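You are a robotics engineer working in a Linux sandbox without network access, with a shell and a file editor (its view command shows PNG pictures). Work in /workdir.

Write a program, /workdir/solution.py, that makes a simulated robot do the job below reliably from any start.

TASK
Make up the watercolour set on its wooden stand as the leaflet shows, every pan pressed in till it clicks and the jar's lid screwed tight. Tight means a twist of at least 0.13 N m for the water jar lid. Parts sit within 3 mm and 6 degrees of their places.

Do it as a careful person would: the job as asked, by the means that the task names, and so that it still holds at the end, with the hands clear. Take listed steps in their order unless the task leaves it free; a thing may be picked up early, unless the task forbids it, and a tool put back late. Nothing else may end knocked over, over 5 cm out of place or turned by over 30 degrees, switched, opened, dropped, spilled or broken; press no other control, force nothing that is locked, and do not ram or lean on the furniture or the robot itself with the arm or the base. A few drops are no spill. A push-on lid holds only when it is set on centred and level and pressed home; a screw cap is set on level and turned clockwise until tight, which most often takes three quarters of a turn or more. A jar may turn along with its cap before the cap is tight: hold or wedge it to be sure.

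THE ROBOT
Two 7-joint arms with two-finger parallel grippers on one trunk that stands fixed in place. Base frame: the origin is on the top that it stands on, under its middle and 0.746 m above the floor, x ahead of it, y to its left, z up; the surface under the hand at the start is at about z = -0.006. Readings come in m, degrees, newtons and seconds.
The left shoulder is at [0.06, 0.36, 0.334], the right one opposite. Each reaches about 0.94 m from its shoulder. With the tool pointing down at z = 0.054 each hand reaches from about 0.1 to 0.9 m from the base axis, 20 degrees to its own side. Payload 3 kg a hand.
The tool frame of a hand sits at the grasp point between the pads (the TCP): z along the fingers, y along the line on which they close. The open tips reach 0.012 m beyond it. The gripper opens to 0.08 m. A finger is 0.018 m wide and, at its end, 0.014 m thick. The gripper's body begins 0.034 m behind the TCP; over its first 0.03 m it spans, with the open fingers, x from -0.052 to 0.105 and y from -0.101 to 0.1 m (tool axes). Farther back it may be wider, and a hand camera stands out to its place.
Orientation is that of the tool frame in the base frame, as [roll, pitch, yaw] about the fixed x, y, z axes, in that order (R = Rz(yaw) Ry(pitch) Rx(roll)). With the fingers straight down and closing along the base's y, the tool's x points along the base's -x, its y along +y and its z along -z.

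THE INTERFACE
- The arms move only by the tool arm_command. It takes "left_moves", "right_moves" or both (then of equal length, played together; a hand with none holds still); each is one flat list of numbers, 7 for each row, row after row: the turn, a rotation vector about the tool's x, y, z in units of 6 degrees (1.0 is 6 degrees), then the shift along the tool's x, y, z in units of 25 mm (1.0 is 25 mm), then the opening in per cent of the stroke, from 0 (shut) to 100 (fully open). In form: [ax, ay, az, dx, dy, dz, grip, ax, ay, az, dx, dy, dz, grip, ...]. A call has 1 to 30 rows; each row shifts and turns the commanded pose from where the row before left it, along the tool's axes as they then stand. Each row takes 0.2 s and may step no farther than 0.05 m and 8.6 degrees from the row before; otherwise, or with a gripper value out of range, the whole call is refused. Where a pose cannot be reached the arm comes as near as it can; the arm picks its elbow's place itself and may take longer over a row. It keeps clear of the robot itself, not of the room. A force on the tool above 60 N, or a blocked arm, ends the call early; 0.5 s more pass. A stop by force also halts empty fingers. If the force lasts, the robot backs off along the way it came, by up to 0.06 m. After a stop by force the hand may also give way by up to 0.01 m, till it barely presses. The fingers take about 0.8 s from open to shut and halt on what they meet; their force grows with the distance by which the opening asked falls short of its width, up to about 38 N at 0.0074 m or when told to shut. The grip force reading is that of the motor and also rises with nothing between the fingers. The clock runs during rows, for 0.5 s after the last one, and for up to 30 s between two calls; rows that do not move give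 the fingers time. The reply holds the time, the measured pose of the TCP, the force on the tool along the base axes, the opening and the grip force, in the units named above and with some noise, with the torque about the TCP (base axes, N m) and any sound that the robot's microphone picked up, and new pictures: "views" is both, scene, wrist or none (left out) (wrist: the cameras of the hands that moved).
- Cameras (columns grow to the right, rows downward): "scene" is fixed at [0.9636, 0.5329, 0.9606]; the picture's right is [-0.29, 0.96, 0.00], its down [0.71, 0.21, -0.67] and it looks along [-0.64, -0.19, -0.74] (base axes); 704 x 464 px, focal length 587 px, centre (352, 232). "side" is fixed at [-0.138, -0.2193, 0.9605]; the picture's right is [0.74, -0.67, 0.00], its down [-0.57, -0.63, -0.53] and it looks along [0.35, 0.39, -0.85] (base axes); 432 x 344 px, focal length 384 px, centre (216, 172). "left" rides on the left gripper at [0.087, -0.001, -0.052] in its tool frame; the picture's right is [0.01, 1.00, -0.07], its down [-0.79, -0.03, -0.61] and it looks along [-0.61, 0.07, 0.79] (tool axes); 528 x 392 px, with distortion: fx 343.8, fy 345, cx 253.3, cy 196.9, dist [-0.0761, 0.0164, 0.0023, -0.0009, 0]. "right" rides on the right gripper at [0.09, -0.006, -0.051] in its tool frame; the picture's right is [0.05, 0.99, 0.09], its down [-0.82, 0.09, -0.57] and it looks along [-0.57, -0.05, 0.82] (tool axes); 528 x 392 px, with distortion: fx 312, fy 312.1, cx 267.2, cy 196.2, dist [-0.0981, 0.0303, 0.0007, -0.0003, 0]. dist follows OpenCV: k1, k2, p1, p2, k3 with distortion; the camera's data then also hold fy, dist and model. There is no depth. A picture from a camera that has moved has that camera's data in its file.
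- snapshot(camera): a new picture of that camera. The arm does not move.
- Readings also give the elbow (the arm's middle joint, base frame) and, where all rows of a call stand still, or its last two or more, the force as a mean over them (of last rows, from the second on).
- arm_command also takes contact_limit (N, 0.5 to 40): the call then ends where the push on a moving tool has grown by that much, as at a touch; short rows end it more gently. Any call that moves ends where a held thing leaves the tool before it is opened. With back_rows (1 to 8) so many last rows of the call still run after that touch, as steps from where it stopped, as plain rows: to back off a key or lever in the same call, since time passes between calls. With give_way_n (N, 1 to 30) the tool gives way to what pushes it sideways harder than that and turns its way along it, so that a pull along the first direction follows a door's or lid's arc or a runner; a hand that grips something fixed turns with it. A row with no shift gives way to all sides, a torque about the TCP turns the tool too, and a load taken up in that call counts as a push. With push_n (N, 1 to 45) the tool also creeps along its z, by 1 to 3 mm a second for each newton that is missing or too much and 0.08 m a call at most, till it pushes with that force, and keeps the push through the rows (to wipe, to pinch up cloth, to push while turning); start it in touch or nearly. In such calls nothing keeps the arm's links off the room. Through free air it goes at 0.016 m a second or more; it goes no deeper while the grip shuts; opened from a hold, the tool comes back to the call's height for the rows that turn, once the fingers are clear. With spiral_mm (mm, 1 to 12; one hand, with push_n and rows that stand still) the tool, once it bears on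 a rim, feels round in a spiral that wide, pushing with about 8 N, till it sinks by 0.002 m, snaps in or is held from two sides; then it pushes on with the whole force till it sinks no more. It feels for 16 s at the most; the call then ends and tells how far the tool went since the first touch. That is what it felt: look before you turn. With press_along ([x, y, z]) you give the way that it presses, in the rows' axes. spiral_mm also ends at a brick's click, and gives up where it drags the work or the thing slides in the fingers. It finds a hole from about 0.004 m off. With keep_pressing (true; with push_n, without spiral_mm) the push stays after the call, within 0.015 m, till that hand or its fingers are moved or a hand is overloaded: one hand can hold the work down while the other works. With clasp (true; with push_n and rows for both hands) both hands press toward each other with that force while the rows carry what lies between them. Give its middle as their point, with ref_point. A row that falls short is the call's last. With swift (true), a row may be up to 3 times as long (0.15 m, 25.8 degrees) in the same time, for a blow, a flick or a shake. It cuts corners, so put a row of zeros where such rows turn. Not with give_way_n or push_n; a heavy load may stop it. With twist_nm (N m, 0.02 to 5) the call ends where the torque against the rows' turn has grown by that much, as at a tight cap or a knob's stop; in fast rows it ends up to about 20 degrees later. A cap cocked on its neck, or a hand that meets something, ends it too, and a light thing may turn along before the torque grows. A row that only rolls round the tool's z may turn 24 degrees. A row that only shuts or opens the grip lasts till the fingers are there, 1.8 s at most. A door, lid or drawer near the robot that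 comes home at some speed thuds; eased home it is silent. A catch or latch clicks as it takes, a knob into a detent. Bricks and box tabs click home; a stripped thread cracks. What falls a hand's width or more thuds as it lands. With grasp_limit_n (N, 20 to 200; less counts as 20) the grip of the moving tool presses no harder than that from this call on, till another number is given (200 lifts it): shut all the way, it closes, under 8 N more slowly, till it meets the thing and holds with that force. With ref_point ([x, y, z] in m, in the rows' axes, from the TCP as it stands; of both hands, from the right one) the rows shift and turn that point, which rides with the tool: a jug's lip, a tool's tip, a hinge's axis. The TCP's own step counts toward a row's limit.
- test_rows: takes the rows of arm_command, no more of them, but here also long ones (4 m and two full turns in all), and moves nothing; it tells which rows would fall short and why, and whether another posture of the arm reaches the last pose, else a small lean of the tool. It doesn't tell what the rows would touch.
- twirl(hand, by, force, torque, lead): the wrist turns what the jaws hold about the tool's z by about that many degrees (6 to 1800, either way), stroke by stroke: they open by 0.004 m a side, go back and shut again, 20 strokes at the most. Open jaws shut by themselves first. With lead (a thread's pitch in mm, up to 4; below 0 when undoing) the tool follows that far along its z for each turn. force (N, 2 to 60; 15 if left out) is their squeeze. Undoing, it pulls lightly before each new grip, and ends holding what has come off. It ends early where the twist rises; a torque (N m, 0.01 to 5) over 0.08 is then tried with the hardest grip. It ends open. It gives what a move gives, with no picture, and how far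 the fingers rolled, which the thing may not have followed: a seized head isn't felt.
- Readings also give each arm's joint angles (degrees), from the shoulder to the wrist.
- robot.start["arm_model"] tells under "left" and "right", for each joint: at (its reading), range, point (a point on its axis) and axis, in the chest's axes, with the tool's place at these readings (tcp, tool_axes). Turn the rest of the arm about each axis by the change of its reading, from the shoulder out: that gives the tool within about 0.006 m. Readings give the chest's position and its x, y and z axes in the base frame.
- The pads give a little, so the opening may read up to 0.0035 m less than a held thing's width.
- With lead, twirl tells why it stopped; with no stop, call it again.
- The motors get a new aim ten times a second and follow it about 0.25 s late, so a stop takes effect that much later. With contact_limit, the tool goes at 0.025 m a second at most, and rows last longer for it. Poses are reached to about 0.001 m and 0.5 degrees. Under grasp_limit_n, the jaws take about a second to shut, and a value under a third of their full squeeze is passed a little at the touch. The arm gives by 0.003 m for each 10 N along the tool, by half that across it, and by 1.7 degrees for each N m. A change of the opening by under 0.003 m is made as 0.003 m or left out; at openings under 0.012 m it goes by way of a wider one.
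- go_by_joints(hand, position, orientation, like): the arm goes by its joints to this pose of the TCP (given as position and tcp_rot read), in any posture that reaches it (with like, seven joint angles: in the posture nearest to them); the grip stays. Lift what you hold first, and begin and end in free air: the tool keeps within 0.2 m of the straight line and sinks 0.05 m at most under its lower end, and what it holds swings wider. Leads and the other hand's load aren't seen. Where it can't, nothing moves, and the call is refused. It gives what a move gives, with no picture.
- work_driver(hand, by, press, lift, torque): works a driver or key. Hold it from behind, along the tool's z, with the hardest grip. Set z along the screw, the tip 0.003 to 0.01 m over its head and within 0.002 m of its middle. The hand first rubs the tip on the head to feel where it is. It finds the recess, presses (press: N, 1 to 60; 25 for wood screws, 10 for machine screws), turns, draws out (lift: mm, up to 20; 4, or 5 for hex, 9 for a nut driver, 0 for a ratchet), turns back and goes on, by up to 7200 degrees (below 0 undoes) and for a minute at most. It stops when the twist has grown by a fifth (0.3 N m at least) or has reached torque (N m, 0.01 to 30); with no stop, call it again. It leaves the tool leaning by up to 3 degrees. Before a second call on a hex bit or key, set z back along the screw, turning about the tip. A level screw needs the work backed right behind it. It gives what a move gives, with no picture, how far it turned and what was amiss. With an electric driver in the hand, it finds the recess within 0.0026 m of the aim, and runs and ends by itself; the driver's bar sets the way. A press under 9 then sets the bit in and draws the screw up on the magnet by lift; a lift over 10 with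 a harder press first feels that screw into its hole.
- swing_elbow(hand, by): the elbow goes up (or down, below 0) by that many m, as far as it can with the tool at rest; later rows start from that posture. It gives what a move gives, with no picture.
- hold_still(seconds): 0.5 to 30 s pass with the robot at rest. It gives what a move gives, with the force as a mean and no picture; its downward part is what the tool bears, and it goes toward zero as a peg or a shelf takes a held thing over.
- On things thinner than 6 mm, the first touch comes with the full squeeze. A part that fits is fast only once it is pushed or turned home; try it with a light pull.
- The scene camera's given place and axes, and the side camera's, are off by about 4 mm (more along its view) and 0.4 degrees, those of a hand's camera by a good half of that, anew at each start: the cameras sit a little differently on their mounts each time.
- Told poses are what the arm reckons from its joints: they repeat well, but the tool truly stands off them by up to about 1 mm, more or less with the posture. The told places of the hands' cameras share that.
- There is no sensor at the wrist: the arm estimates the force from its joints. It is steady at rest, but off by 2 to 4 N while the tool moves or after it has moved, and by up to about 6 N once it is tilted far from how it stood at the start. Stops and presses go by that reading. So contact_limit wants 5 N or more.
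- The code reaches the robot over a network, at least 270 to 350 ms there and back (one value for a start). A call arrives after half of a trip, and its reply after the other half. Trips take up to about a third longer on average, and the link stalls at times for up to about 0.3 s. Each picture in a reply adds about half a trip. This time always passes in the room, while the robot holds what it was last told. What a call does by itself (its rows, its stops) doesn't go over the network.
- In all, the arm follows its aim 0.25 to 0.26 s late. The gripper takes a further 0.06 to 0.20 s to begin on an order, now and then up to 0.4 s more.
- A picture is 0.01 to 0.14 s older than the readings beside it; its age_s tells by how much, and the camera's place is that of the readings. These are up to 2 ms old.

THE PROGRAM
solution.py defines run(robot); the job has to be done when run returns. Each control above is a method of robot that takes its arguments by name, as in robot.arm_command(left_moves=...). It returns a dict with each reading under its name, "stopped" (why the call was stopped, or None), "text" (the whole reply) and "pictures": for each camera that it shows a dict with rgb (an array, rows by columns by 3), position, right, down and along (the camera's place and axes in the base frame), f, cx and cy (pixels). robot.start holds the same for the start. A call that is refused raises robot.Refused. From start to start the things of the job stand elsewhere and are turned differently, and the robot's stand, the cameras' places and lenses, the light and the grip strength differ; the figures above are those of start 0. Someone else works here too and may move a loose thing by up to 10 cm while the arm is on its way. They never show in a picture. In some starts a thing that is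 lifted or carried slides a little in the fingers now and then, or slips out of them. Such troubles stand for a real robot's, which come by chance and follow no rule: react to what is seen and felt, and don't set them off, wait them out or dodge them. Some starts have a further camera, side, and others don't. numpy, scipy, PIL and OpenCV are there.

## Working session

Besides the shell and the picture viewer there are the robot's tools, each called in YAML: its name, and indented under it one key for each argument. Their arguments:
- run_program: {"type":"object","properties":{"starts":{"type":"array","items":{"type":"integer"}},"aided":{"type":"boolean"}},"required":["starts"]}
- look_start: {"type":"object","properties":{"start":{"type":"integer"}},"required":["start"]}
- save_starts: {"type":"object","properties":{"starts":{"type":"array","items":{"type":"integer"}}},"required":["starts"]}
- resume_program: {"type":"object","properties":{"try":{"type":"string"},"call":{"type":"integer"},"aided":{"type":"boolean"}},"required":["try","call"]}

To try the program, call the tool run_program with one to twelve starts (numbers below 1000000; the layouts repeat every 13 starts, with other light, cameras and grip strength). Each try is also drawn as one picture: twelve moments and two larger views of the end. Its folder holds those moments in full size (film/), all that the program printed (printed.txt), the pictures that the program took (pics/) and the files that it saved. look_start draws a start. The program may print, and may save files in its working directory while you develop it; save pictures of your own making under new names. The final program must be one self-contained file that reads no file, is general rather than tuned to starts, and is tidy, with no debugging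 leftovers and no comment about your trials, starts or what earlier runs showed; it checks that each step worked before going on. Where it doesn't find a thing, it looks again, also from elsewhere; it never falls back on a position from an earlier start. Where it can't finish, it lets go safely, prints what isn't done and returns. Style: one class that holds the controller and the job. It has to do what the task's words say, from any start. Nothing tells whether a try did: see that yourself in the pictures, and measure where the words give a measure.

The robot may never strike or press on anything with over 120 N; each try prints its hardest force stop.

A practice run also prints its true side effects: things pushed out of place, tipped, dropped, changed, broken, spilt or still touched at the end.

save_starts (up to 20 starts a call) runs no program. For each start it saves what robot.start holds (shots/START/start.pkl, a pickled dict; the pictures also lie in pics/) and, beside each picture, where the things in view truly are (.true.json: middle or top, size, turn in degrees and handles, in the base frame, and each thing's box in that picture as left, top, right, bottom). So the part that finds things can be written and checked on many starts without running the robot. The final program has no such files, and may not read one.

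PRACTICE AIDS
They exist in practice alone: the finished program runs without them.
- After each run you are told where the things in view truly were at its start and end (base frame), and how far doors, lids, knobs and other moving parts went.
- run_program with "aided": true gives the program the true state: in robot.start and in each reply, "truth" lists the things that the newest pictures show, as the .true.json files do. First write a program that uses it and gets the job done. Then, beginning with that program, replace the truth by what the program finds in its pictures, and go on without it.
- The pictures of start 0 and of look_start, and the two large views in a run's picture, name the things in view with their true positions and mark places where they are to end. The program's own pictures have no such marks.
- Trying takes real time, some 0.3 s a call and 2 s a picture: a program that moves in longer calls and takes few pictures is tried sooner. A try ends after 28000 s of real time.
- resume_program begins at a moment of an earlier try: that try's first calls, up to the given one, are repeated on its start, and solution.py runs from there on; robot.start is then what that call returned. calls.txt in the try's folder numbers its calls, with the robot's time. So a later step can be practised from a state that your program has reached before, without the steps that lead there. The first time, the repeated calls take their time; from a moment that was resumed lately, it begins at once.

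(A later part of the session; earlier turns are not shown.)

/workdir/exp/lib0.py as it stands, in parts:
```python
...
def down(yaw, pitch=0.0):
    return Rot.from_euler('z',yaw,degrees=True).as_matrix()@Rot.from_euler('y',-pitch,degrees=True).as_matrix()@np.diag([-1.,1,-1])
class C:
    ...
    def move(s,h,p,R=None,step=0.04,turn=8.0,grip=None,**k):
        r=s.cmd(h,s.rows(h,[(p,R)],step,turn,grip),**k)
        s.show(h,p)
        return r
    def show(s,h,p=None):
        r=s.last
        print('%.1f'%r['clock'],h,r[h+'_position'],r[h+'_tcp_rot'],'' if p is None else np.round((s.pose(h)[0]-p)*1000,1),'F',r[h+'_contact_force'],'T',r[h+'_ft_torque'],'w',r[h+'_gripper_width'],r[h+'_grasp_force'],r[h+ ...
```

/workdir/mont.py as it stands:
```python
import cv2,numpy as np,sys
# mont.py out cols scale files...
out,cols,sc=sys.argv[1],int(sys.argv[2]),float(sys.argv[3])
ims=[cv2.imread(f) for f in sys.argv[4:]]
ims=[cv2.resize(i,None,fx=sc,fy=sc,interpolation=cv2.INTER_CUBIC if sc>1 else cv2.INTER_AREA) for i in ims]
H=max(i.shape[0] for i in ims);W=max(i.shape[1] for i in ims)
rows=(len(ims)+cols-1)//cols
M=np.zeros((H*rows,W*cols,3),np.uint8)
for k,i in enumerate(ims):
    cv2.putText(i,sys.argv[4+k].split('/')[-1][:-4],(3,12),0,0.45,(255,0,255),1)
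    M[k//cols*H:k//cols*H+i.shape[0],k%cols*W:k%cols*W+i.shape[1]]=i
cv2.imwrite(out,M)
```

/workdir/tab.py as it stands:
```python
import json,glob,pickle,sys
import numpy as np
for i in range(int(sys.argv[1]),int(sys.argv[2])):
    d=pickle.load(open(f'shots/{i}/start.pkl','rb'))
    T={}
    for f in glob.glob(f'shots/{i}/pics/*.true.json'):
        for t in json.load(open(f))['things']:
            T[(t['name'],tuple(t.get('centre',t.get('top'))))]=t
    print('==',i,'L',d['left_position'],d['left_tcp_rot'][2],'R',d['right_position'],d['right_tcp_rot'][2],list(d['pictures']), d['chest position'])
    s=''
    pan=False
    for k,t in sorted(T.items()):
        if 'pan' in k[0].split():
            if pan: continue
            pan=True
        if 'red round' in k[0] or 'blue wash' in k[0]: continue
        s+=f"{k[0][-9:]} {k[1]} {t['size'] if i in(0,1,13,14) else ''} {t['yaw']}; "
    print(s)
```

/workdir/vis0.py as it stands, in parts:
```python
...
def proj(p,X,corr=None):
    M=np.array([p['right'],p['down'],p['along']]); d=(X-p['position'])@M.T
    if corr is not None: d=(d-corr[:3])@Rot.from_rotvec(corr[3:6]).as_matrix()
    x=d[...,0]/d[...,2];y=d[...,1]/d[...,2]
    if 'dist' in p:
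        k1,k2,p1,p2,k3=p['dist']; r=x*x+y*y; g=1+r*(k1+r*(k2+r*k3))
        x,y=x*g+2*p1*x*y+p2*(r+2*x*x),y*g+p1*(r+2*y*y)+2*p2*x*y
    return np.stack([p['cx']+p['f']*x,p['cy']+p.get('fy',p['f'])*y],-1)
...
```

View /workdir/v/a.png

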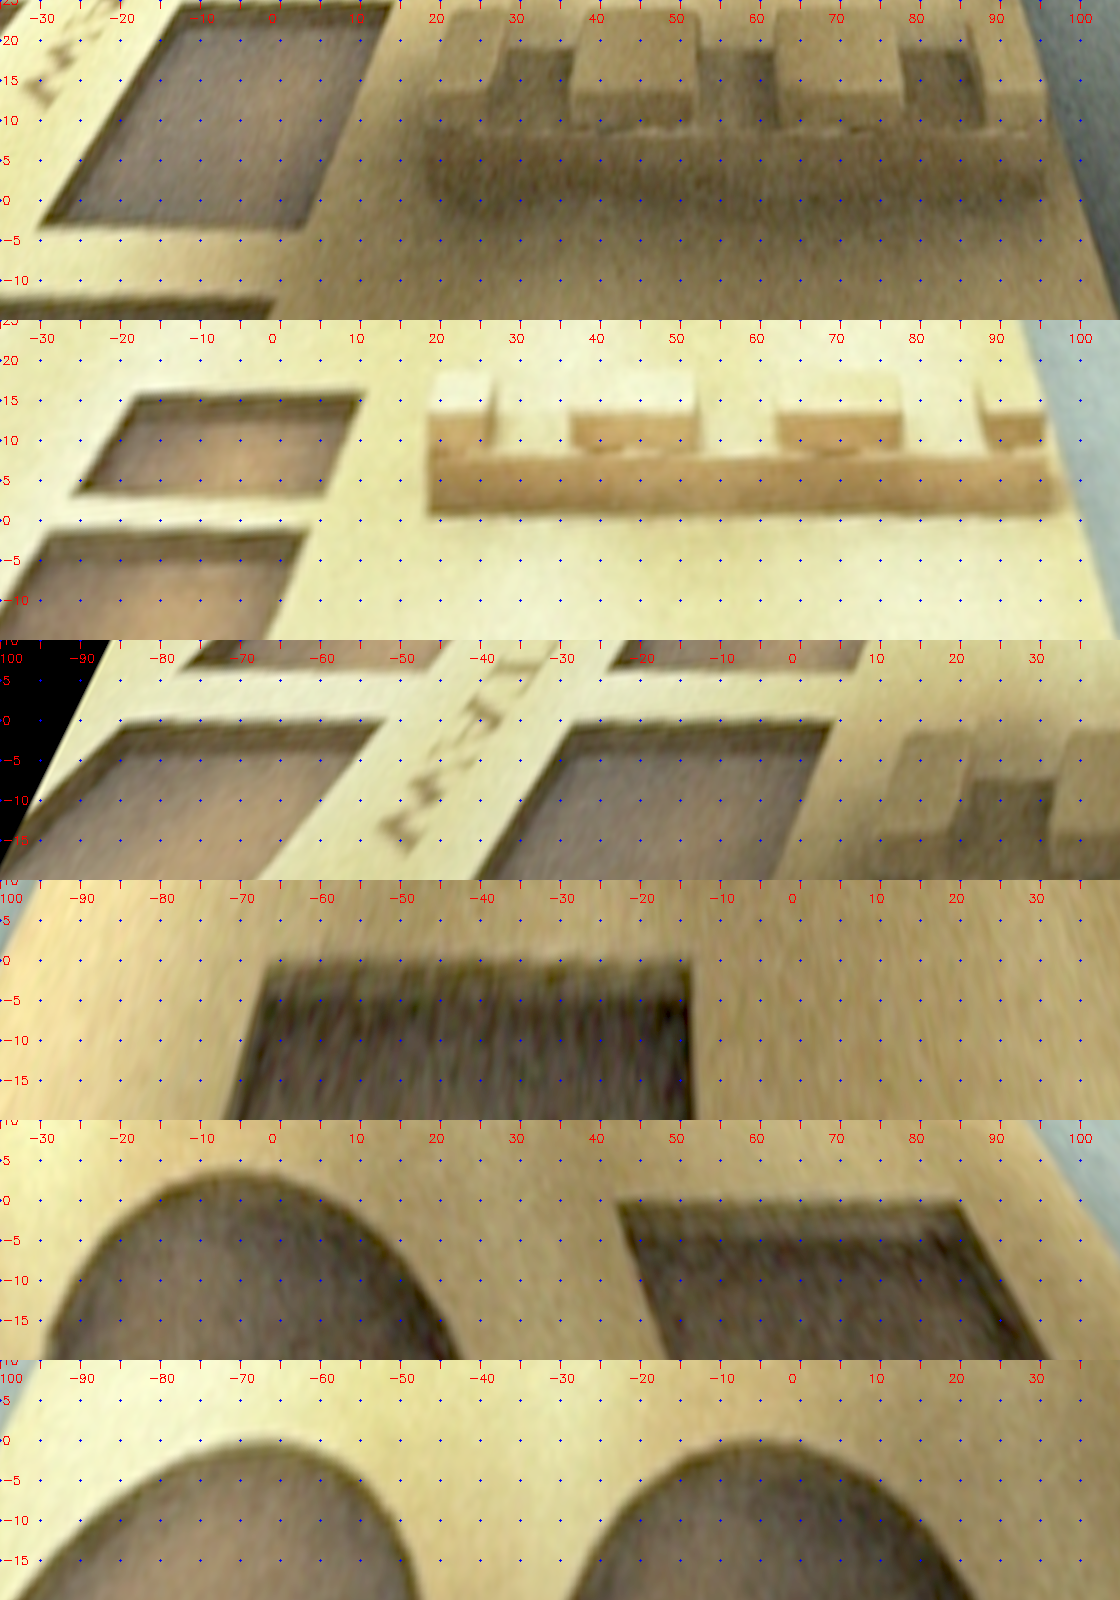

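```bash
cd /workdir
cat > kin.py <<'E'
import numpy as np
from scipy.spatial.transform import Rotation as Rot
LIM=np.radians([[-164,164],[-99,99],[-164,164],[6,174],[-164,164],[-33,179],[-209,119]])
MIR=np.array([1.,-1,1])
def rz(a):
    c,s=np.cos(a),np.sin(a);o=0*c
    return np.stack([c,-s,o,s,c,o,o,o,o+1],-1).reshape(*np.shape(a),3,3)
def ry(a):
    c,s=np.cos(a),np.sin(a);o=0*c
    return np.stack([c,o,s,o,o+1,o,-s,o,c],-1).reshape(*np.shape(a),3,3)
def frames(h,q):
    q=np.moveaxis(np.asarray(q,float),-1,0)
    R2=rz(q[0])@ry(q[1]);R3=R2@rz(q[2]);R4=R3@ry(q[3]);R5=R4@rz(q[4]);R6=R5@ry(q[5]);R7=R6@rz(q[6])
    S=np.array([.06,-.36,.334])+0*R2[...,0]
    E=S+R3@[.0825,0,.316];W=E+R4@[-.0825,0,.384];P=W+R6@[-.088,0,.207]
    F=[(S,R2),(E,R3),(E,R4),(W,R5),(W,R6),(P,R7)]
    return F if h=='right' else [(p*MIR,R*MIR*MIR[:,None]) for p,R in F]
BALLS=[[(0,.055,0,.072),(0,-.055,0,.072),(0,0,.1,.065),(0,0,.17,.06)],
 [(-.0825,0,-.08,.06),(-.04,.03,-.03,.06),(0,.055,0,.06)],
 [(0,-.055,0,.06),(-.045,-.03,.04,.06),(-.0825,0,.095,.06)],
 [(0,0,-.23,.058),(0,.025,-.18,.05),(0,.06,-.13,.035),(0,.08,-.08,.033),(0,.08,-.035,.04),(0,.075,0,.055)],
 [(0,0,0,.056),(-.044,0,0,.05),(-.088,0,-.04,.052),(-.088,0,.015,.052)],
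 [(0,0,-.14,.047),(-.038,.038,-.125,.035)]+[(0,y,z,.031) for y in(-.075,-.04,0,.04,.075) for z in(-.062,-.095)]+[(-.035,0,-.06,.025),(.06,0,-.075,.015),(.097,0,-.065,.027)]]
if __name__=='__main__':
  import pickle,cv2
  from vis0 import proj
  out=[]
  for i,c in[(5,'scene'),(4,'scene'),(2,'scene'),(9,'side')]:
    d=pickle.load(open(f'shots/{i}/start.pkl','rb'));p=d['pictures'][c];k=800/p['rgb'].shape[1]
    im=cv2.resize(p['rgb'][...,::-1],None,fx=k,fy=k)
    for h in('left','right'):
        F=frames(h,np.radians(d[h+'_joint angles']));print(F[-1][0]-d[h+'_position'],F[1][0]-d[h+'_elbow'])
        for j,((o,R),B) in enumerate(zip(F,BALLS)):
            for b in B:
                X=o+R@b[:3];z=(X-p['position'])@p['along']
                if z>.1: cv2.circle(im,tuple((proj(p,X)*k).astype(int)),int(k*p['f']*b[3]/z),[(255,0,0),(0,200,0),(0,0,255)][j%3])
    out.append(cv2.copyMakeBorder(im,0,200,0,0,0)[:530,:800])
  cv2.imwrite('v/a.png',np.vstack([np.hstack(out[:2]),np.hstack(out[2:])]))
E
python3 kin.py
```

```text
[-2.09531792e-04  3.24655232e-04 -2.24576670e-05] [-0.00029782 -0.00013442  0.00037832]
[6.11533824e-06 2.66692764e-04 4.46699337e-04] [ 7.24588981e-05  3.80215464e-04 -3.55358943e-04]
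[ 0.00045783 -0.00036773 -0.0001785 ] [3.68810927e-04 7.08954470e-04 8.18391882e-05]
[-3.46930327e-05 -4.46725127e-04 -4.50251229e-04] [-2.96483744e-04  3.30837929e-05 -2.70222949e-04]
[-1.95174874e-04 -1.09256232e-04 -1.57530636e-05] [-6.54501553e-05  3.49367687e-04 -5.58119222e-04]
[-0.00044538 -0.00027056 -0.00015769] [0.00010035 0.00012124 0.00048265]
[0.00042843 0.00037036 0.00013236] [-0.00021397 -0.00033066 -0.00033102]
[-1.93600300e-04  4.90951287e-05 -7.68722536e-04] [0.00040938 0.00014177 0.00023995]
```

View /workdir/v/a.png

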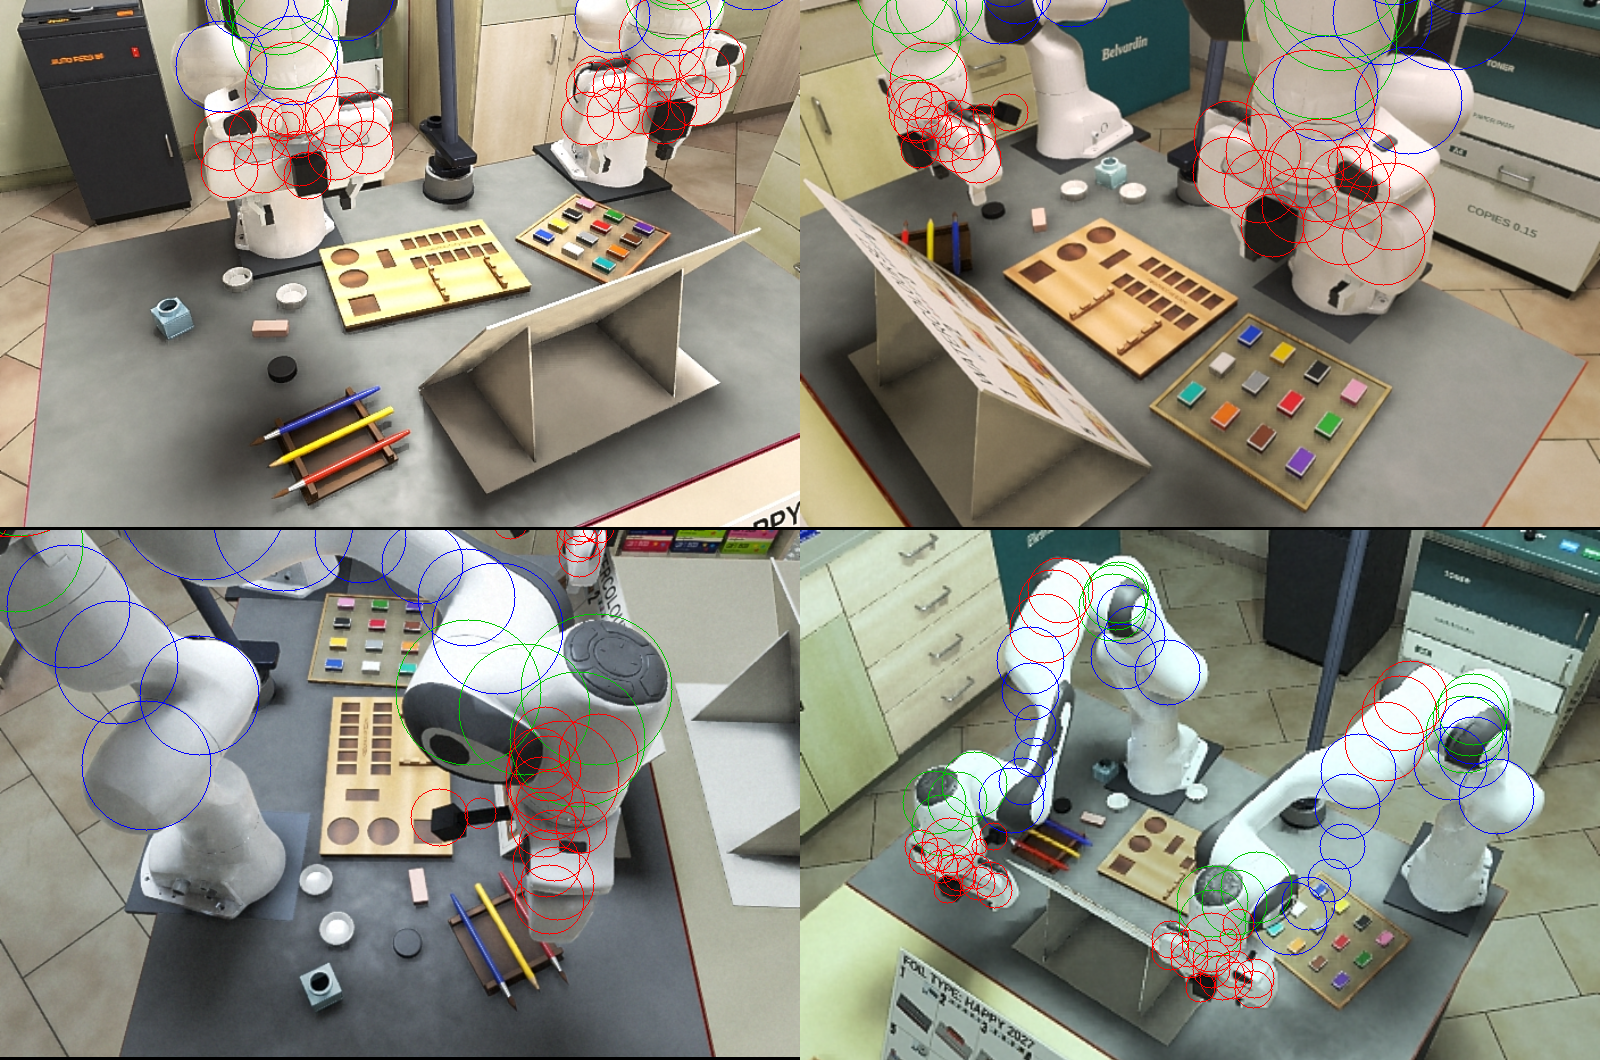

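```bash
cd /workdir; cat exp/lib0.py > solution.py; cat >> solution.py <<'E'
LOG=open('log.txt','w')
def print(*a): LOG.write(' '.join(map(str,a))+'\n'); LOG.flush()
def extra(r): print('   ',{k:v for k,v in r.items() if not k.startswith(('left_','right_','chest')) and k not in('text','pictures','clock','truth') and v is not None and 'allow' not in k})
def run(robot):
    c=C(robot); shots=[]; h='left'
    def still(n=1,**k):
        c.last=robot.arm_command(left_moves=[0,0,0,0,0,0,c.grip[h]]*n,**k); c.show(h); extra(c.last)
        if 'views' in k: shots.append(c.last)
    def tr(n):
        print([t for t in c.last.get('truth',[]) if n in t['name'] or 'stand' in t['name']])
    t0=time.time()
    c.last=robot.go_by_joints(hand='right',position=[0.06,-0.72,0.42],orientation=[180,0,90],like=[-90,-30,0,140,0,70,0]); c.show('right'); extra(c.last); print(time.time()-t0)
    c.last=robot.go_by_joints(hand='left',position=[0.3,0.1,0.2],orientation=[180,0,117],like=[47,-20,0,160,0,40,-16]); c.show(h); extra(c.last); print(time.time()-t0)
    for i in range(2): still()
    for d in (0.3,0.3,0.3,-0.3,-0.3,-0.3):
        c.last=robot.arm_command(left_moves=[0,0,0,0,0,d/25,100]); c.show(h)
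    for d in (0.3,0.3,0.3,-0.3,-0.3,-0.3):
        c.last=robot.arm_command(left_moves=[0,0,0,*(down(-63).T@[d/25,0,0]),100]); c.show(h)
    Rs=Rot.from_euler('z',-87.04,degrees=True).as_matrix(); o=np.array([.3423,-.1552,.0104]); s=1.038e-3
    for n,P,u,mode in [('white',[.293,.110],-132,0),('red paint',[.247,.201],-52.5,1),('orange',[.326,.184],-79,2)]:
        print('=====',n)
        c.move(h,[*P,.10],down(-63),grip=60); still(views='wrist')
        c.move(h,[*P,.0195],down(-63),step=.02); still(views='wrist')
        c.grip[h]=0; still()
        c.move(h,[*P,.07],down(-63)); 
        W=o+Rs@[u*s,-12*s,0]
        c.move(h,W+[0,0,.06],down(-87))
        c.move(h,W+[0,0,.0235],down(-87),step=.015); still(views='wrist'); tr(n)
        if mode==0:
            for k in range(14):
                c.last=robot.arm_command(left_moves=[0,0,0,0,0,1.5/25,0]+[0]*14); c.show(h); extra(c.last)
        elif mode==1:
            still(3,push_n=40,spiral_mm=3)
        else:
            c.move(h,W+[0.0015,0.0015,.022],down(-87))
            still(3,push_n=12,spiral_mm=4)
        still(views='wrist'); tr(n)
        c.grip[h]=50; still()
        c.move(h,W+[0,0,.035],down(-87)); c.grip[h]=0; still(views='wrist'); tr(n)
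        c.move(h,W+[0,0,.026],down(-87))
        still(5,push_n=45)
        c.move(h,W+[0,0,.1],down(-87),grip=0); c.grip[h]=60; still(views='wrist'); tr(n)
    pickle.dump(shots,open('shots.pkl','wb'))
    print(time.time()-t0)
E
```

```text
(no output)
```

run_program:
  starts: [1]
  aided: true

```text
start 1: the program ran to its end; ended at 159 s after 84 calls; force stops 1, the hardest at 60 N; side effects: none; picture: runs/005_start1/film.png
truly, at the start (base frame, m): wooden paint stand middle [0.342, -0.155, 0.009], turned -87.0 degrees; mixing dish middle [0.204, -0.336, 0.002], turned 5.0 degrees; mixing dish middle [0.225, -0.42, 0.002], turned -12.0 degrees; square water jar middle [0.269, -0.572, 0.016], turned -54.0 degrees; block eraser middle [0.327, -0.389, 0.001], turned -22.0 degrees; red round brush middle [0.511, -0.479, 0.013], turned -88.0 degrees; blue wash brush middle [0.428, -0.482, 0.013], turned -88.0 degrees; yellow sketching pencil middle [0.469, -0.478, 0.013], turned -88.0 degrees; white paint pan middle [0.293, 0.11, 0.008], turned -63.0 degrees; yellow paint pan middle [0.215, 0.128, 0.008], turned -63.0 degrees; orange paint pan middle [0.326, 0.184, 0.008], turned -63.0 degrees; red paint pan middle [0.247, 0.201, 0.008], turned -63.0 degrees; pink paint pan middle [0.169, 0.219, 0.008], turned -63.0 degrees; green paint pan middle [0.225, 0.247, 0.008], turned -63.0 degrees; blue paint pan middle [0.238, 0.082, 0.008], turned -63.0 degrees; grey paint pan middle [0.27, 0.156, 0.008], turned -63.0 degrees
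truly, at the end (base frame, m): wooden paint stand middle [0.35, -0.156, 0.009], turned -89.0 degrees; mixing dish middle [0.204, -0.336, 0.002], turned 5.0 degrees; mixing dish middle [0.225, -0.42, 0.002], turned -12.0 degrees; square water jar middle [0.269, -0.572, 0.016], turned -54.0 degrees; block eraser middle [0.327, -0.389, 0.001], turned -22.0 degrees; red round brush middle [0.511, -0.479, 0.013], turned -88.0 degrees; blue wash brush middle [0.428, -0.482, 0.013], turned -88.0 degrees; yellow sketching pencil middle [0.469, -0.478, 0.013], turned -88.0 degrees; white paint pan middle [0.336, -0.019, 0.013], turned -90.0 degrees; yellow paint pan middle [0.215, 0.128, 0.008], turned -63.0 degrees; orange paint pan middle [0.333, -0.074, 0.016], turned -90.0 degrees; red paint pan middle [0.333, -0.102, 0.016], turned -89.0 degrees; pink paint pan middle [0.169, 0.219, 0.008], turned -63.0 degrees; green paint pan middle [0.225, 0.247, 0.008], turned -63.0 degrees; blue paint pan middle [0.238, 0.082, 0.008], turned -63.0 degrees; grey paint pan middle [0.27, 0.156, 0.008], turned -63.0 degrees
```

```bash
cd /workdir; R=$(ls -d runs/* | tail -1); grep -v '^    {}' $R/log.txt | awk 'NR<=6{print;next}{sub(/ \[[^]]*\]$/,"");gsub(/.size.: \[[^]]*\], /,"");sub(/T \[[^]]*\] /,"");print}' | cut -c1-400
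```

```text
3.5 right [0.0598, -0.7201, 0.42] [179.9, 0.0, 89.8]  F [-1.2, -0.1, 0.4] T [-0.01, -0.06, -0.18] w 0.08 0.2 [-87.3, -36.3, -2.2, 139.9, -1.2, 76.4, 1.4]
1.8544800281524658
5.8 left [0.2995, 0.1004, 0.2] [180.0, 0.0, 116.9]  F [2.7, 0.9, -0.5] T [-0.18, 0.27, 0.05] w 0.08 0.1 [45.4, -21.0, 2.1, 162.9, 1.3, 38.1, -16.7]
3.115967273712158
6.9 left [0.3, 0.1003, 0.2] [-179.9, -0.1, 117.1]  F [2.5, 1.2, -0.5] T [-0.21, 0.26, 0.05] w 0.08 0.1 [45.4, -20.9, 2.1, 162.8, 1.3, 38.2, -16.6]
7.9 left [0.3, 0.1003, 0.2] [-179.9, -0.1, 117.1]  F [2.5, 1.1, -0.5] T [-0.21, 0.25, 0.05] w 0.08 0.1 [45.4, -20.9, 2.1, 162.8, 1.3, 38.2, -16.6]
8.9 left [0.2999, 0.1003, 0.2] [-179.9, -0.1, 117.1]  F [2.5, 1.2, -0.5] w 0.08 0.0
10.0 left [0.3, 0.1003, 0.2] [-179.9, -0.1, 117.1]  F [2.6, 1.2, -0.3] w 0.08 0.0
11.1 left [0.3, 0.1004, 0.1988] [-179.9, -0.1, 117.1]  F [1.9, 0.5, 0.9] w 0.08 0.0
12.2 left [0.3, 0.1004, 0.1988] [-179.9, -0.1, 117.1]  F [2.0, 0.7, 0.9] w 0.08 0.1
13.3 left [0.3, 0.1001, 0.1999] [-179.9, -0.1, 117.1]  F [2.0, 1.5, 1.3] w 0.08 0.0
14.5 left [0.3, 0.1001, 0.1999] [-179.9, -0.1, 117.1]  F [2.2, 1.5, 1.4] w 0.08 0.0
15.5 left [0.3001, 0.1001, 0.1999] [-179.9, -0.1, 117.1]  F [2.2, 1.4, 1.4] w 0.08 0.0
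16.6 left [0.3001, 0.1001, 0.1999] [-179.9, -0.1, 117.1]  F [2.2, 1.5, 1.4] w 0.08 0.0
17.7 left [0.3016, 0.1003, 0.1999] [-179.9, -0.1, 117.1]  F [0.8, 0.3, 0.2] w 0.08 0.0
18.8 left [0.3015, 0.1003, 0.1999] [-179.9, -0.1, 117.1]  F [0.7, 0.3, 0.3] w 0.08 0.1
19.9 left [0.3, 0.1, 0.1998] [-179.9, -0.1, 117.1]  F [1.8, 1.4, 0.0] w 0.08 0.0
21.0 left [0.3001, 0.0999, 0.1998] [-179.9, -0.1, 117.1]  F [1.7, 1.5, -0.1] w 0.08 0.0
===== white
22.5 left [0.2932, 0.11, 0.0997] [-180.0, 0.1, 117.1] [ 0.2  0.  -0.3] F [1.9, 1.4, 0.8] w 0.048 0.1
23.5 left [0.2931, 0.1101, 0.0999] [-180.0, 0.1, 117.1]  F [1.9, 1.4, 1.0] w 0.048 0.1
25.6 left [0.2931, 0.1096, 0.0189] [-180.0, 0.1, 117.1] [ 0.1 -0.4 -0.6] F [1.0, 1.7, 0.8] w 0.048 0.1
26.7 left [0.2929, 0.1098, 0.0192] [-180.0, 0.1, 117.1]  F [0.9, 1.7, 0.8] w 0.048 0.2
28.7 left [0.2929, 0.1097, 0.0191] [180.0, 0.1, 116.6]  F [1.1, 1.1, 1.6] w 0.0323 47.4
29.9 left [0.2929, 0.1109, 0.0708] [179.9, 0.2, 117.1] [-0.1  0.9  0.8] F [0.7, 0.4, -0.8] w 0.0323 47.5
31.8 left [0.3233, -0.0198, 0.0688] [-179.6, -0.3, 93.0] [ 0.5 -0.8 -1.6] F [2.2, 3.0, 1.2] w 0.0323 47.9
33.2 left [0.3233, -0.0193, 0.0346] [180.0, 0.1, 93.1] [ 0.5 -0.3  0.7] F [1.2, 0.9, -1.4] w 0.0323 47.8
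34.3 left [0.3232, -0.019, 0.0345] [180.0, 0.0, 93.1]  F [1.2, 0.9, -1.3] w 0.0323 47.7
[{'name': 'wooden paint stand', 'centre': [0.342, -0.155, 0.009], 'yaw': -87.0, 'tilt': 0, 'foot_top_z': [-0.007, 0.025]}, {'name': 'white paint pan', 'centre': [0.323, -0.019, 0.023], 'yaw': -87.0, 'tilt': 0, 'foot_top_z': [0.016, 0.031]}]
35.9 left [0.3232, -0.0187, 0.0332] [180.0, 0.0, 93.1]  F [1.0, -0.6, -0.4] w 0.0323 47.8
37.3 left [0.323, -0.0188, 0.0315] [180.0, 0.0, 93.1]  F [0.7, 0.1, 0.6] w 0.0323 47.7
38.8 left [0.3231, -0.0188, 0.0299] [180.0, 0.0, 93.1]  F [2.3, 1.1, -0.1] w 0.0323 47.7
40.2 left [0.3229, -0.0188, 0.0288] [180.0, 0.0, 93.1]  F [2.0, 0.1, 1.2] w 0.0323 48.2
41.7 left [0.3232, -0.019, 0.027] [180.0, 0.0, 93.1]  F [-0.8, -1.1, -0.6] w 0.0323 47.9
43.2 left [0.323, -0.0189, 0.0256] [180.0, 0.0, 93.1]  F [0.1, -0.7, 0.6] w 0.0323 48.4
44.7 left [0.3232, -0.0192, 0.0254] [180.0, 0.1, 93.1]  F [0.2, 2.4, 3.2] w 0.0323 48.1
46.1 left [0.323, -0.0196, 0.0253] [180.0, 0.1, 93.1]  F [-0.9, 3.5, 8.2] w 0.0323 47.8
47.6 left [0.323, -0.0196, 0.0253] [180.0, 0.1, 93.0]  F [-2.9, 3.1, 11.0] w 0.0323 47.5
49.1 left [0.323, -0.0196, 0.0252] [180.0, 0.1, 93.0]  F [-4.0, 4.8, 16.3] w 0.0323 48.1
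50.5 left [0.323, -0.0196, 0.0252] [179.9, 0.2, 93.0]  F [-2.9, 4.3, 18.0] w 0.0323 47.9
52.1 left [0.323, -0.0196, 0.0252] [179.9, 0.2, 93.0]  F [-3.4, 4.9, 20.8] w 0.0323 47.2
53.5 left [0.323, -0.0196, 0.0251] [179.9, 0.2, 93.0]  F [-4.6, 6.5, 26.2] w 0.0323 47.5
55.0 left [0.323, -0.0197, 0.0251] [179.9, 0.2, 92.9]  F [-5.1, 7.6, 28.9] w 0.0323 48.0
56.1 left [0.323, -0.0197, 0.0251] [179.9, 0.2, 92.9]  F [-5.2, 7.5, 28.6] w 0.0323 47.9
[{'name': 'wooden paint stand', 'centre': [0.342, -0.155, 0.009], 'yaw': -87.0, 'tilt': 0, 'foot_top_z': [-0.007, 0.025]}, {'name': 'white paint pan', 'centre': [0.323, -0.019, 0.014], 'yaw': -87.0, 'tilt': 0, 'foot_top_z': [0.006, 0.022]}]
58.5 left [0.323, -0.0196, 0.0253] [179.9, 0.2, 92.9]  F [0.8, 0.9, 2.4] w 0.0402 0.2
59.5 left [0.3228, -0.0187, 0.0338] [179.9, 0.2, 92.9] [  0.    0.3 -11.6] F [1.5, 0.2, 0.6] w 0.0402 0.0
61.2 left [0.3231, -0.0185, 0.0341] [179.8, -0.3, 93.1]  F [1.4, -0.3, 1.9] w 0.0 35.3
[{'name': 'wooden paint stand', 'centre': [0.35, -0.156, 0.009], 'yaw': -89.0, 'tilt': 0, 'foot_top_z': [-0.007, 0.025]}, {'name': 'white paint pan', 'centre': [0.336, -0.019, 0.014], 'yaw': -90.0, 'tilt': 0, 'foot_top_z': [0.006, 0.022]}]
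62.4 left [0.3224, -0.0189, 0.0362] [-179.9, 0.1, 93.1] [-0.4  0.1 -0.2] F [1.8, 1.0, 0.1] w 0.0 35.7
64.2 left [0.3225, -0.0194, 0.0329] [179.8, 0.1, 93.2]  F [-10.7, 12.0, 43.9] w 0.0 35.2
    {'heard': 'snap'}
65.4 left [0.3225, -0.0178, 0.0937] [-179.9, 0.1, 93.1] [ -0.3   1.2 -16.7] F [2.1, 0.3, 0.0] w 0.0 35.4
66.9 left [0.3227, -0.0182, 0.0939] [-179.9, 0.0, 93.1]  F [2.3, 0.1, 0.3] w 0.0481 0.0
[{'name': 'wooden paint stand', 'centre': [0.35, -0.156, 0.009], 'yaw': -89.0, 'tilt': 0, 'foot_top_z': [-0.007, 0.025]}, {'name': 'white paint pan', 'centre': [0.336, -0.02, 0.013], 'yaw': -90.0, 'tilt': 0, 'foot_top_z': [0.005, 0.021]}]
===== red paint
71.6 left [0.253, 0.1915, 0.0995] [-179.7, -0.1, 115.9] [ 6.  -9.5 -0.5] F [1.9, 1.4, 0.9] w 0.0481 0.1
72.7 left [0.2529, 0.1915, 0.0996] [-179.7, -0.1, 115.9]  F [1.8, 1.5, 0.9] w 0.0481 0.0
74.7 left [0.2463, 0.2014, 0.0188] [-179.9, 0.1, 116.9] [-0.7  0.4 -0.7] F [0.5, 1.1, 0.6] w 0.0481 0.0
75.7 left [0.2463, 0.2014, 0.0192] [-179.9, 0.1, 116.9]  F [0.5, 0.8, 0.5] w 0.0481 0.1
77.8 left [0.2463, 0.2014, 0.0192] [-179.9, 0.1, 116.9]  F [0.4, 0.9, 0.6] w 0.0323 47.9
79.1 left [0.2478, 0.2006, 0.0706] [179.6, -0.1, 116.9] [ 0.8 -0.4  0.6] F [1.0, -0.3, -1.0] w 0.0323 48.0
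81.8 left [0.3279, -0.1016, 0.0704] [-179.8, -0.3, 93.0] [ 0.9 -0.2  0. ] F [0.9, 1.6, -0.2] w 0.0323 47.8
83.3 left [0.3266, -0.1014, 0.0331] [-179.8, 0.4, 93.1] [-0.4  0.  -0.8] F [2.1, 2.0, -0.8] w 0.0323 47.5
84.4 left [0.3264, -0.1014, 0.0333] [-179.8, 0.4, 93.1]  F [2.0, 2.1, -1.0] w 0.0323 47.8
[{'name': 'wooden paint stand', 'centre': [0.35, -0.156, 0.009], 'yaw': -89.0, 'tilt': 0, 'foot_top_z': [-0.007, 0.025]}, {'name': 'red paint pan', 'centre': [0.326, -0.102, 0.022], 'yaw': -87.0, 'tilt': 0, 'foot_top_z': [0.014, 0.03]}]
102.2 left [0.3235, -0.102, 0.0293] [180.0, 0.5, 92.6]  F [1.7, -1.1, 8.0] w 0.0323 47.8
    {'the left tool went since the first touch': [-0.0028, 0.0002, 0.0]}
103.2 left [0.3235, -0.1019, 0.0293] [180.0, 0.5, 92.6]  F [2.1, -1.4, 8.3] w 0.0323 48.4
[{'name': 'wooden paint stand', 'centre': [0.35, -0.156, 0.009], 'yaw': -89.0, 'tilt': 0, 'foot_top_z': [-0.007, 0.025]}, {'name': 'red paint pan', 'centre': [0.324, -0.102, 0.018], 'yaw': -88.0, 'tilt': 0, 'foot_top_z': [0.01, 0.026]}]
105.1 left [0.3234, -0.1018, 0.0292] [180.0, 0.4, 92.5]  F [2.4, -0.2, 1.6] w 0.0402 0.2
106.1 left [0.3262, -0.1006, 0.0424] [-179.9, -0.4, 93.5] [-0.8  0.8 -3. ] F [2.8, 1.6, -1.2] w 0.0402 0.0
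107.5 left [0.3264, -0.1005, 0.0421] [-179.9, -0.4, 93.5]  F [2.8, 1.8, -1.2] w 0.0 34.6
[{'name': 'wooden paint stand', 'centre': [0.35, -0.156, 0.009], 'yaw': -89.0, 'tilt': 0, 'foot_top_z': [-0.007, 0.025]}, {'name': 'red paint pan', 'centre': [0.326, -0.102, 0.017], 'yaw': -87.0, 'tilt': 15, 'foot_top_z': [0.005, 0.029]}]
108.7 left [0.3272, -0.1023, 0.0396] [-179.8, 0.4, 93.1] [ 0.2 -0.9  3.2] F [-5.0, -0.2, 17.7] w 0.0 35.2
110.6 left [0.3276, -0.1037, 0.0382] [-179.9, 0.6, 93.1]  F [-8.5, 6.8, 44.7] w 0.0 35.6
111.8 left [0.3265, -0.0993, 0.0914] [179.8, -0.1, 93.0] [ -0.5   2.1 -19. ] F [1.2, 2.3, 1.1] w 0.0 35.4
113.5 left [0.326, -0.0993, 0.0926] [179.8, -0.2, 93.0]  F [0.8, 1.4, 1.2] w 0.0475 0.0
[{'name': 'wooden paint stand', 'centre': [0.35, -0.156, 0.009], 'yaw': -89.0, 'tilt': 0, 'foot_top_z': [-0.007, 0.025]}, {'name': 'red paint pan', 'centre': [0.333, -0.101, 0.016], 'yaw': -88.0, 'tilt': 11, 'foot_top_z': [0.005, 0.027]}]
===== orange
116.3 left [0.3261, 0.1839, 0.1003] [179.9, 0.0, 116.9] [ 0.1 -0.1  0.3] F [2.2, 0.1, 0.9] w 0.0475 0.1
117.4 left [0.3264, 0.1836, 0.1004] [179.8, -0.1, 116.8]  F [2.2, 0.1, 0.9] w 0.0475 0.1
119.3 left [0.3261, 0.1837, 0.0189] [-179.8, 0.0, 117.4] [ 0.1 -0.3 -0.6] F [0.4, 0.6, -0.1] w 0.0475 0.0
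120.4 left [0.3259, 0.1837, 0.0192] [-179.7, 0.0, 117.3]  F [0.2, 0.6, -0.1] w 0.0475 0.1
122.4 left [0.3259, 0.1837, 0.0192] [-179.7, 0.0, 117.3]  F [0.4, 0.5, -0.2] w 0.0323 47.6
123.6 left [0.3258, 0.1841, 0.0699] [179.9, -0.1, 116.8] [-0.2  0.1 -0.1] F [2.2, 2.2, 0.9] w 0.0323 47.3
125.9 left [0.3258, -0.0748, 0.0707] [179.8, 0.0, 93.0] [ 0.2 -0.8  0.3] F [0.9, 0.7, -0.2] w 0.0323 48.0
127.3 left [0.3257, -0.0731, 0.0334] [179.9, 0.0, 93.1] [ 0.1  0.9 -0.5] F [1.7, 0.7, 0.5] w 0.0323 47.7
128.4 left [0.3256, -0.073, 0.0337] [179.9, 0.1, 93.1]  F [1.7, 0.6, 0.5] w 0.0323 47.5
[{'name': 'wooden paint stand', 'centre': [0.35, -0.156, 0.009], 'yaw': -89.0, 'tilt': 0, 'foot_top_z': [-0.007, 0.025]}, {'name': 'orange paint pan', 'centre': [0.326, -0.073, 0.022], 'yaw': -87.0, 'tilt': 0, 'foot_top_z': [0.014, 0.03]}]
129.6 left [0.3271, -0.0721, 0.033] [179.9, 0.1, 93.1] [-0.   0.4  0.6] F [1.3, 0.0, 0.6] w 0.0323 47.9
147.2 left [0.3291, -0.0717, 0.0295] [-179.8, 0.2, 93.2]  F [-0.2, 2.7, 9.4] w 0.0323 47.7
    {'the left tool went since the first touch': [0.0018, 0.0011, 0.0]}
148.3 left [0.3293, -0.0718, 0.0295] [-179.8, 0.2, 93.2]  F [-0.1, 1.5, 9.1] w 0.0323 48.0
[{'name': 'wooden paint stand', 'centre': [0.35, -0.156, 0.009], 'yaw': -89.0, 'tilt': 0, 'foot_top_z': [-0.007, 0.025]}, {'name': 'orange paint pan', 'centre': [0.329, -0.072, 0.018], 'yaw': -87.0, 'tilt': 0, 'foot_top_z': [0.01, 0.026]}]
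150.7 left [0.3293, -0.0719, 0.0295] [-179.8, 0.2, 93.2]  F [2.3, 0.3, 1.0] w 0.0402 0.0
151.8 left [0.3246, -0.0733, 0.0418] [179.8, -0.1, 92.7] [-1.   0.7 -3.6] F [0.8, -0.2, 0.6] w 0.0402 0.1
153.3 left [0.3247, -0.0735, 0.0419] [179.8, -0.1, 92.7]  F [0.7, 0.5, 0.8] w 0.0 35.2
[{'name': 'wooden paint stand', 'centre': [0.35, -0.156, 0.009], 'yaw': -89.0, 'tilt': 0, 'foot_top_z': [-0.007, 0.025]}, {'name': 'orange paint pan', 'centre': [0.329, -0.072, 0.018], 'yaw': -87.0, 'tilt': 0, 'foot_top_z': [0.01, 0.026]}]
154.5 left [0.3259, -0.0747, 0.038] [-179.8, -0.1, 93.0] [ 0.3 -0.7  1.6] F [0.4, 1.8, 6.8] w 0.0 35.0
155.8 left [0.326, -0.0752, 0.0389] [-179.9, 0.0, 93.0]  F [1.0, 0.0, 4.2] w 0.0001 1.0
    {'stopped': 'stopped in row 3 (left hand): the force on the tool passed its limit at 60 N (the readings are from after the stop); the commanded pose is now the measured one', 'stops so far': '1, the hardest at 60 N', 'stopped in row 3 (left hand)': 'the force on the tool passed its limit at 60 N (the readings are from after the stop); the commanded pose is now the measured one'}
157.2 left [0.3261, -0.073, 0.1095] [-179.9, 0.0, 93.0] [ 0.5  1.  -0.9] F [1.2, 0.7, -0.3] w 0.0 0.0
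158.8 left [0.326, -0.0732, 0.1096] [-179.9, -0.1, 93.0]  F [1.2, 0.7, -0.5] w 0.0479 0.0
    {'stops so far': '1, the hardest at 60 N'}
[{'name': 'wooden paint stand', 'centre': [0.35, -0.156, 0.009], 'yaw': -89.0, 'tilt': 0, 'foot_top_z': [-0.007, 0.025]}, {'name': 'orange paint pan', 'centre': [0.333, -0.074, 0.016], 'yaw': -90.0, 'tilt': 11, 'foot_top_z': [0.005, 0.027]}]
129.9607560634613
```

```bash
cd /workdir
R=runs/005_start1; python3 mont.py v/a.png 3 1 $(ls $R/pics/*.png | grep -v /000_ | sed -n '1p;2p;3p;4p;5p;18p')
```

```text
(no output)
```

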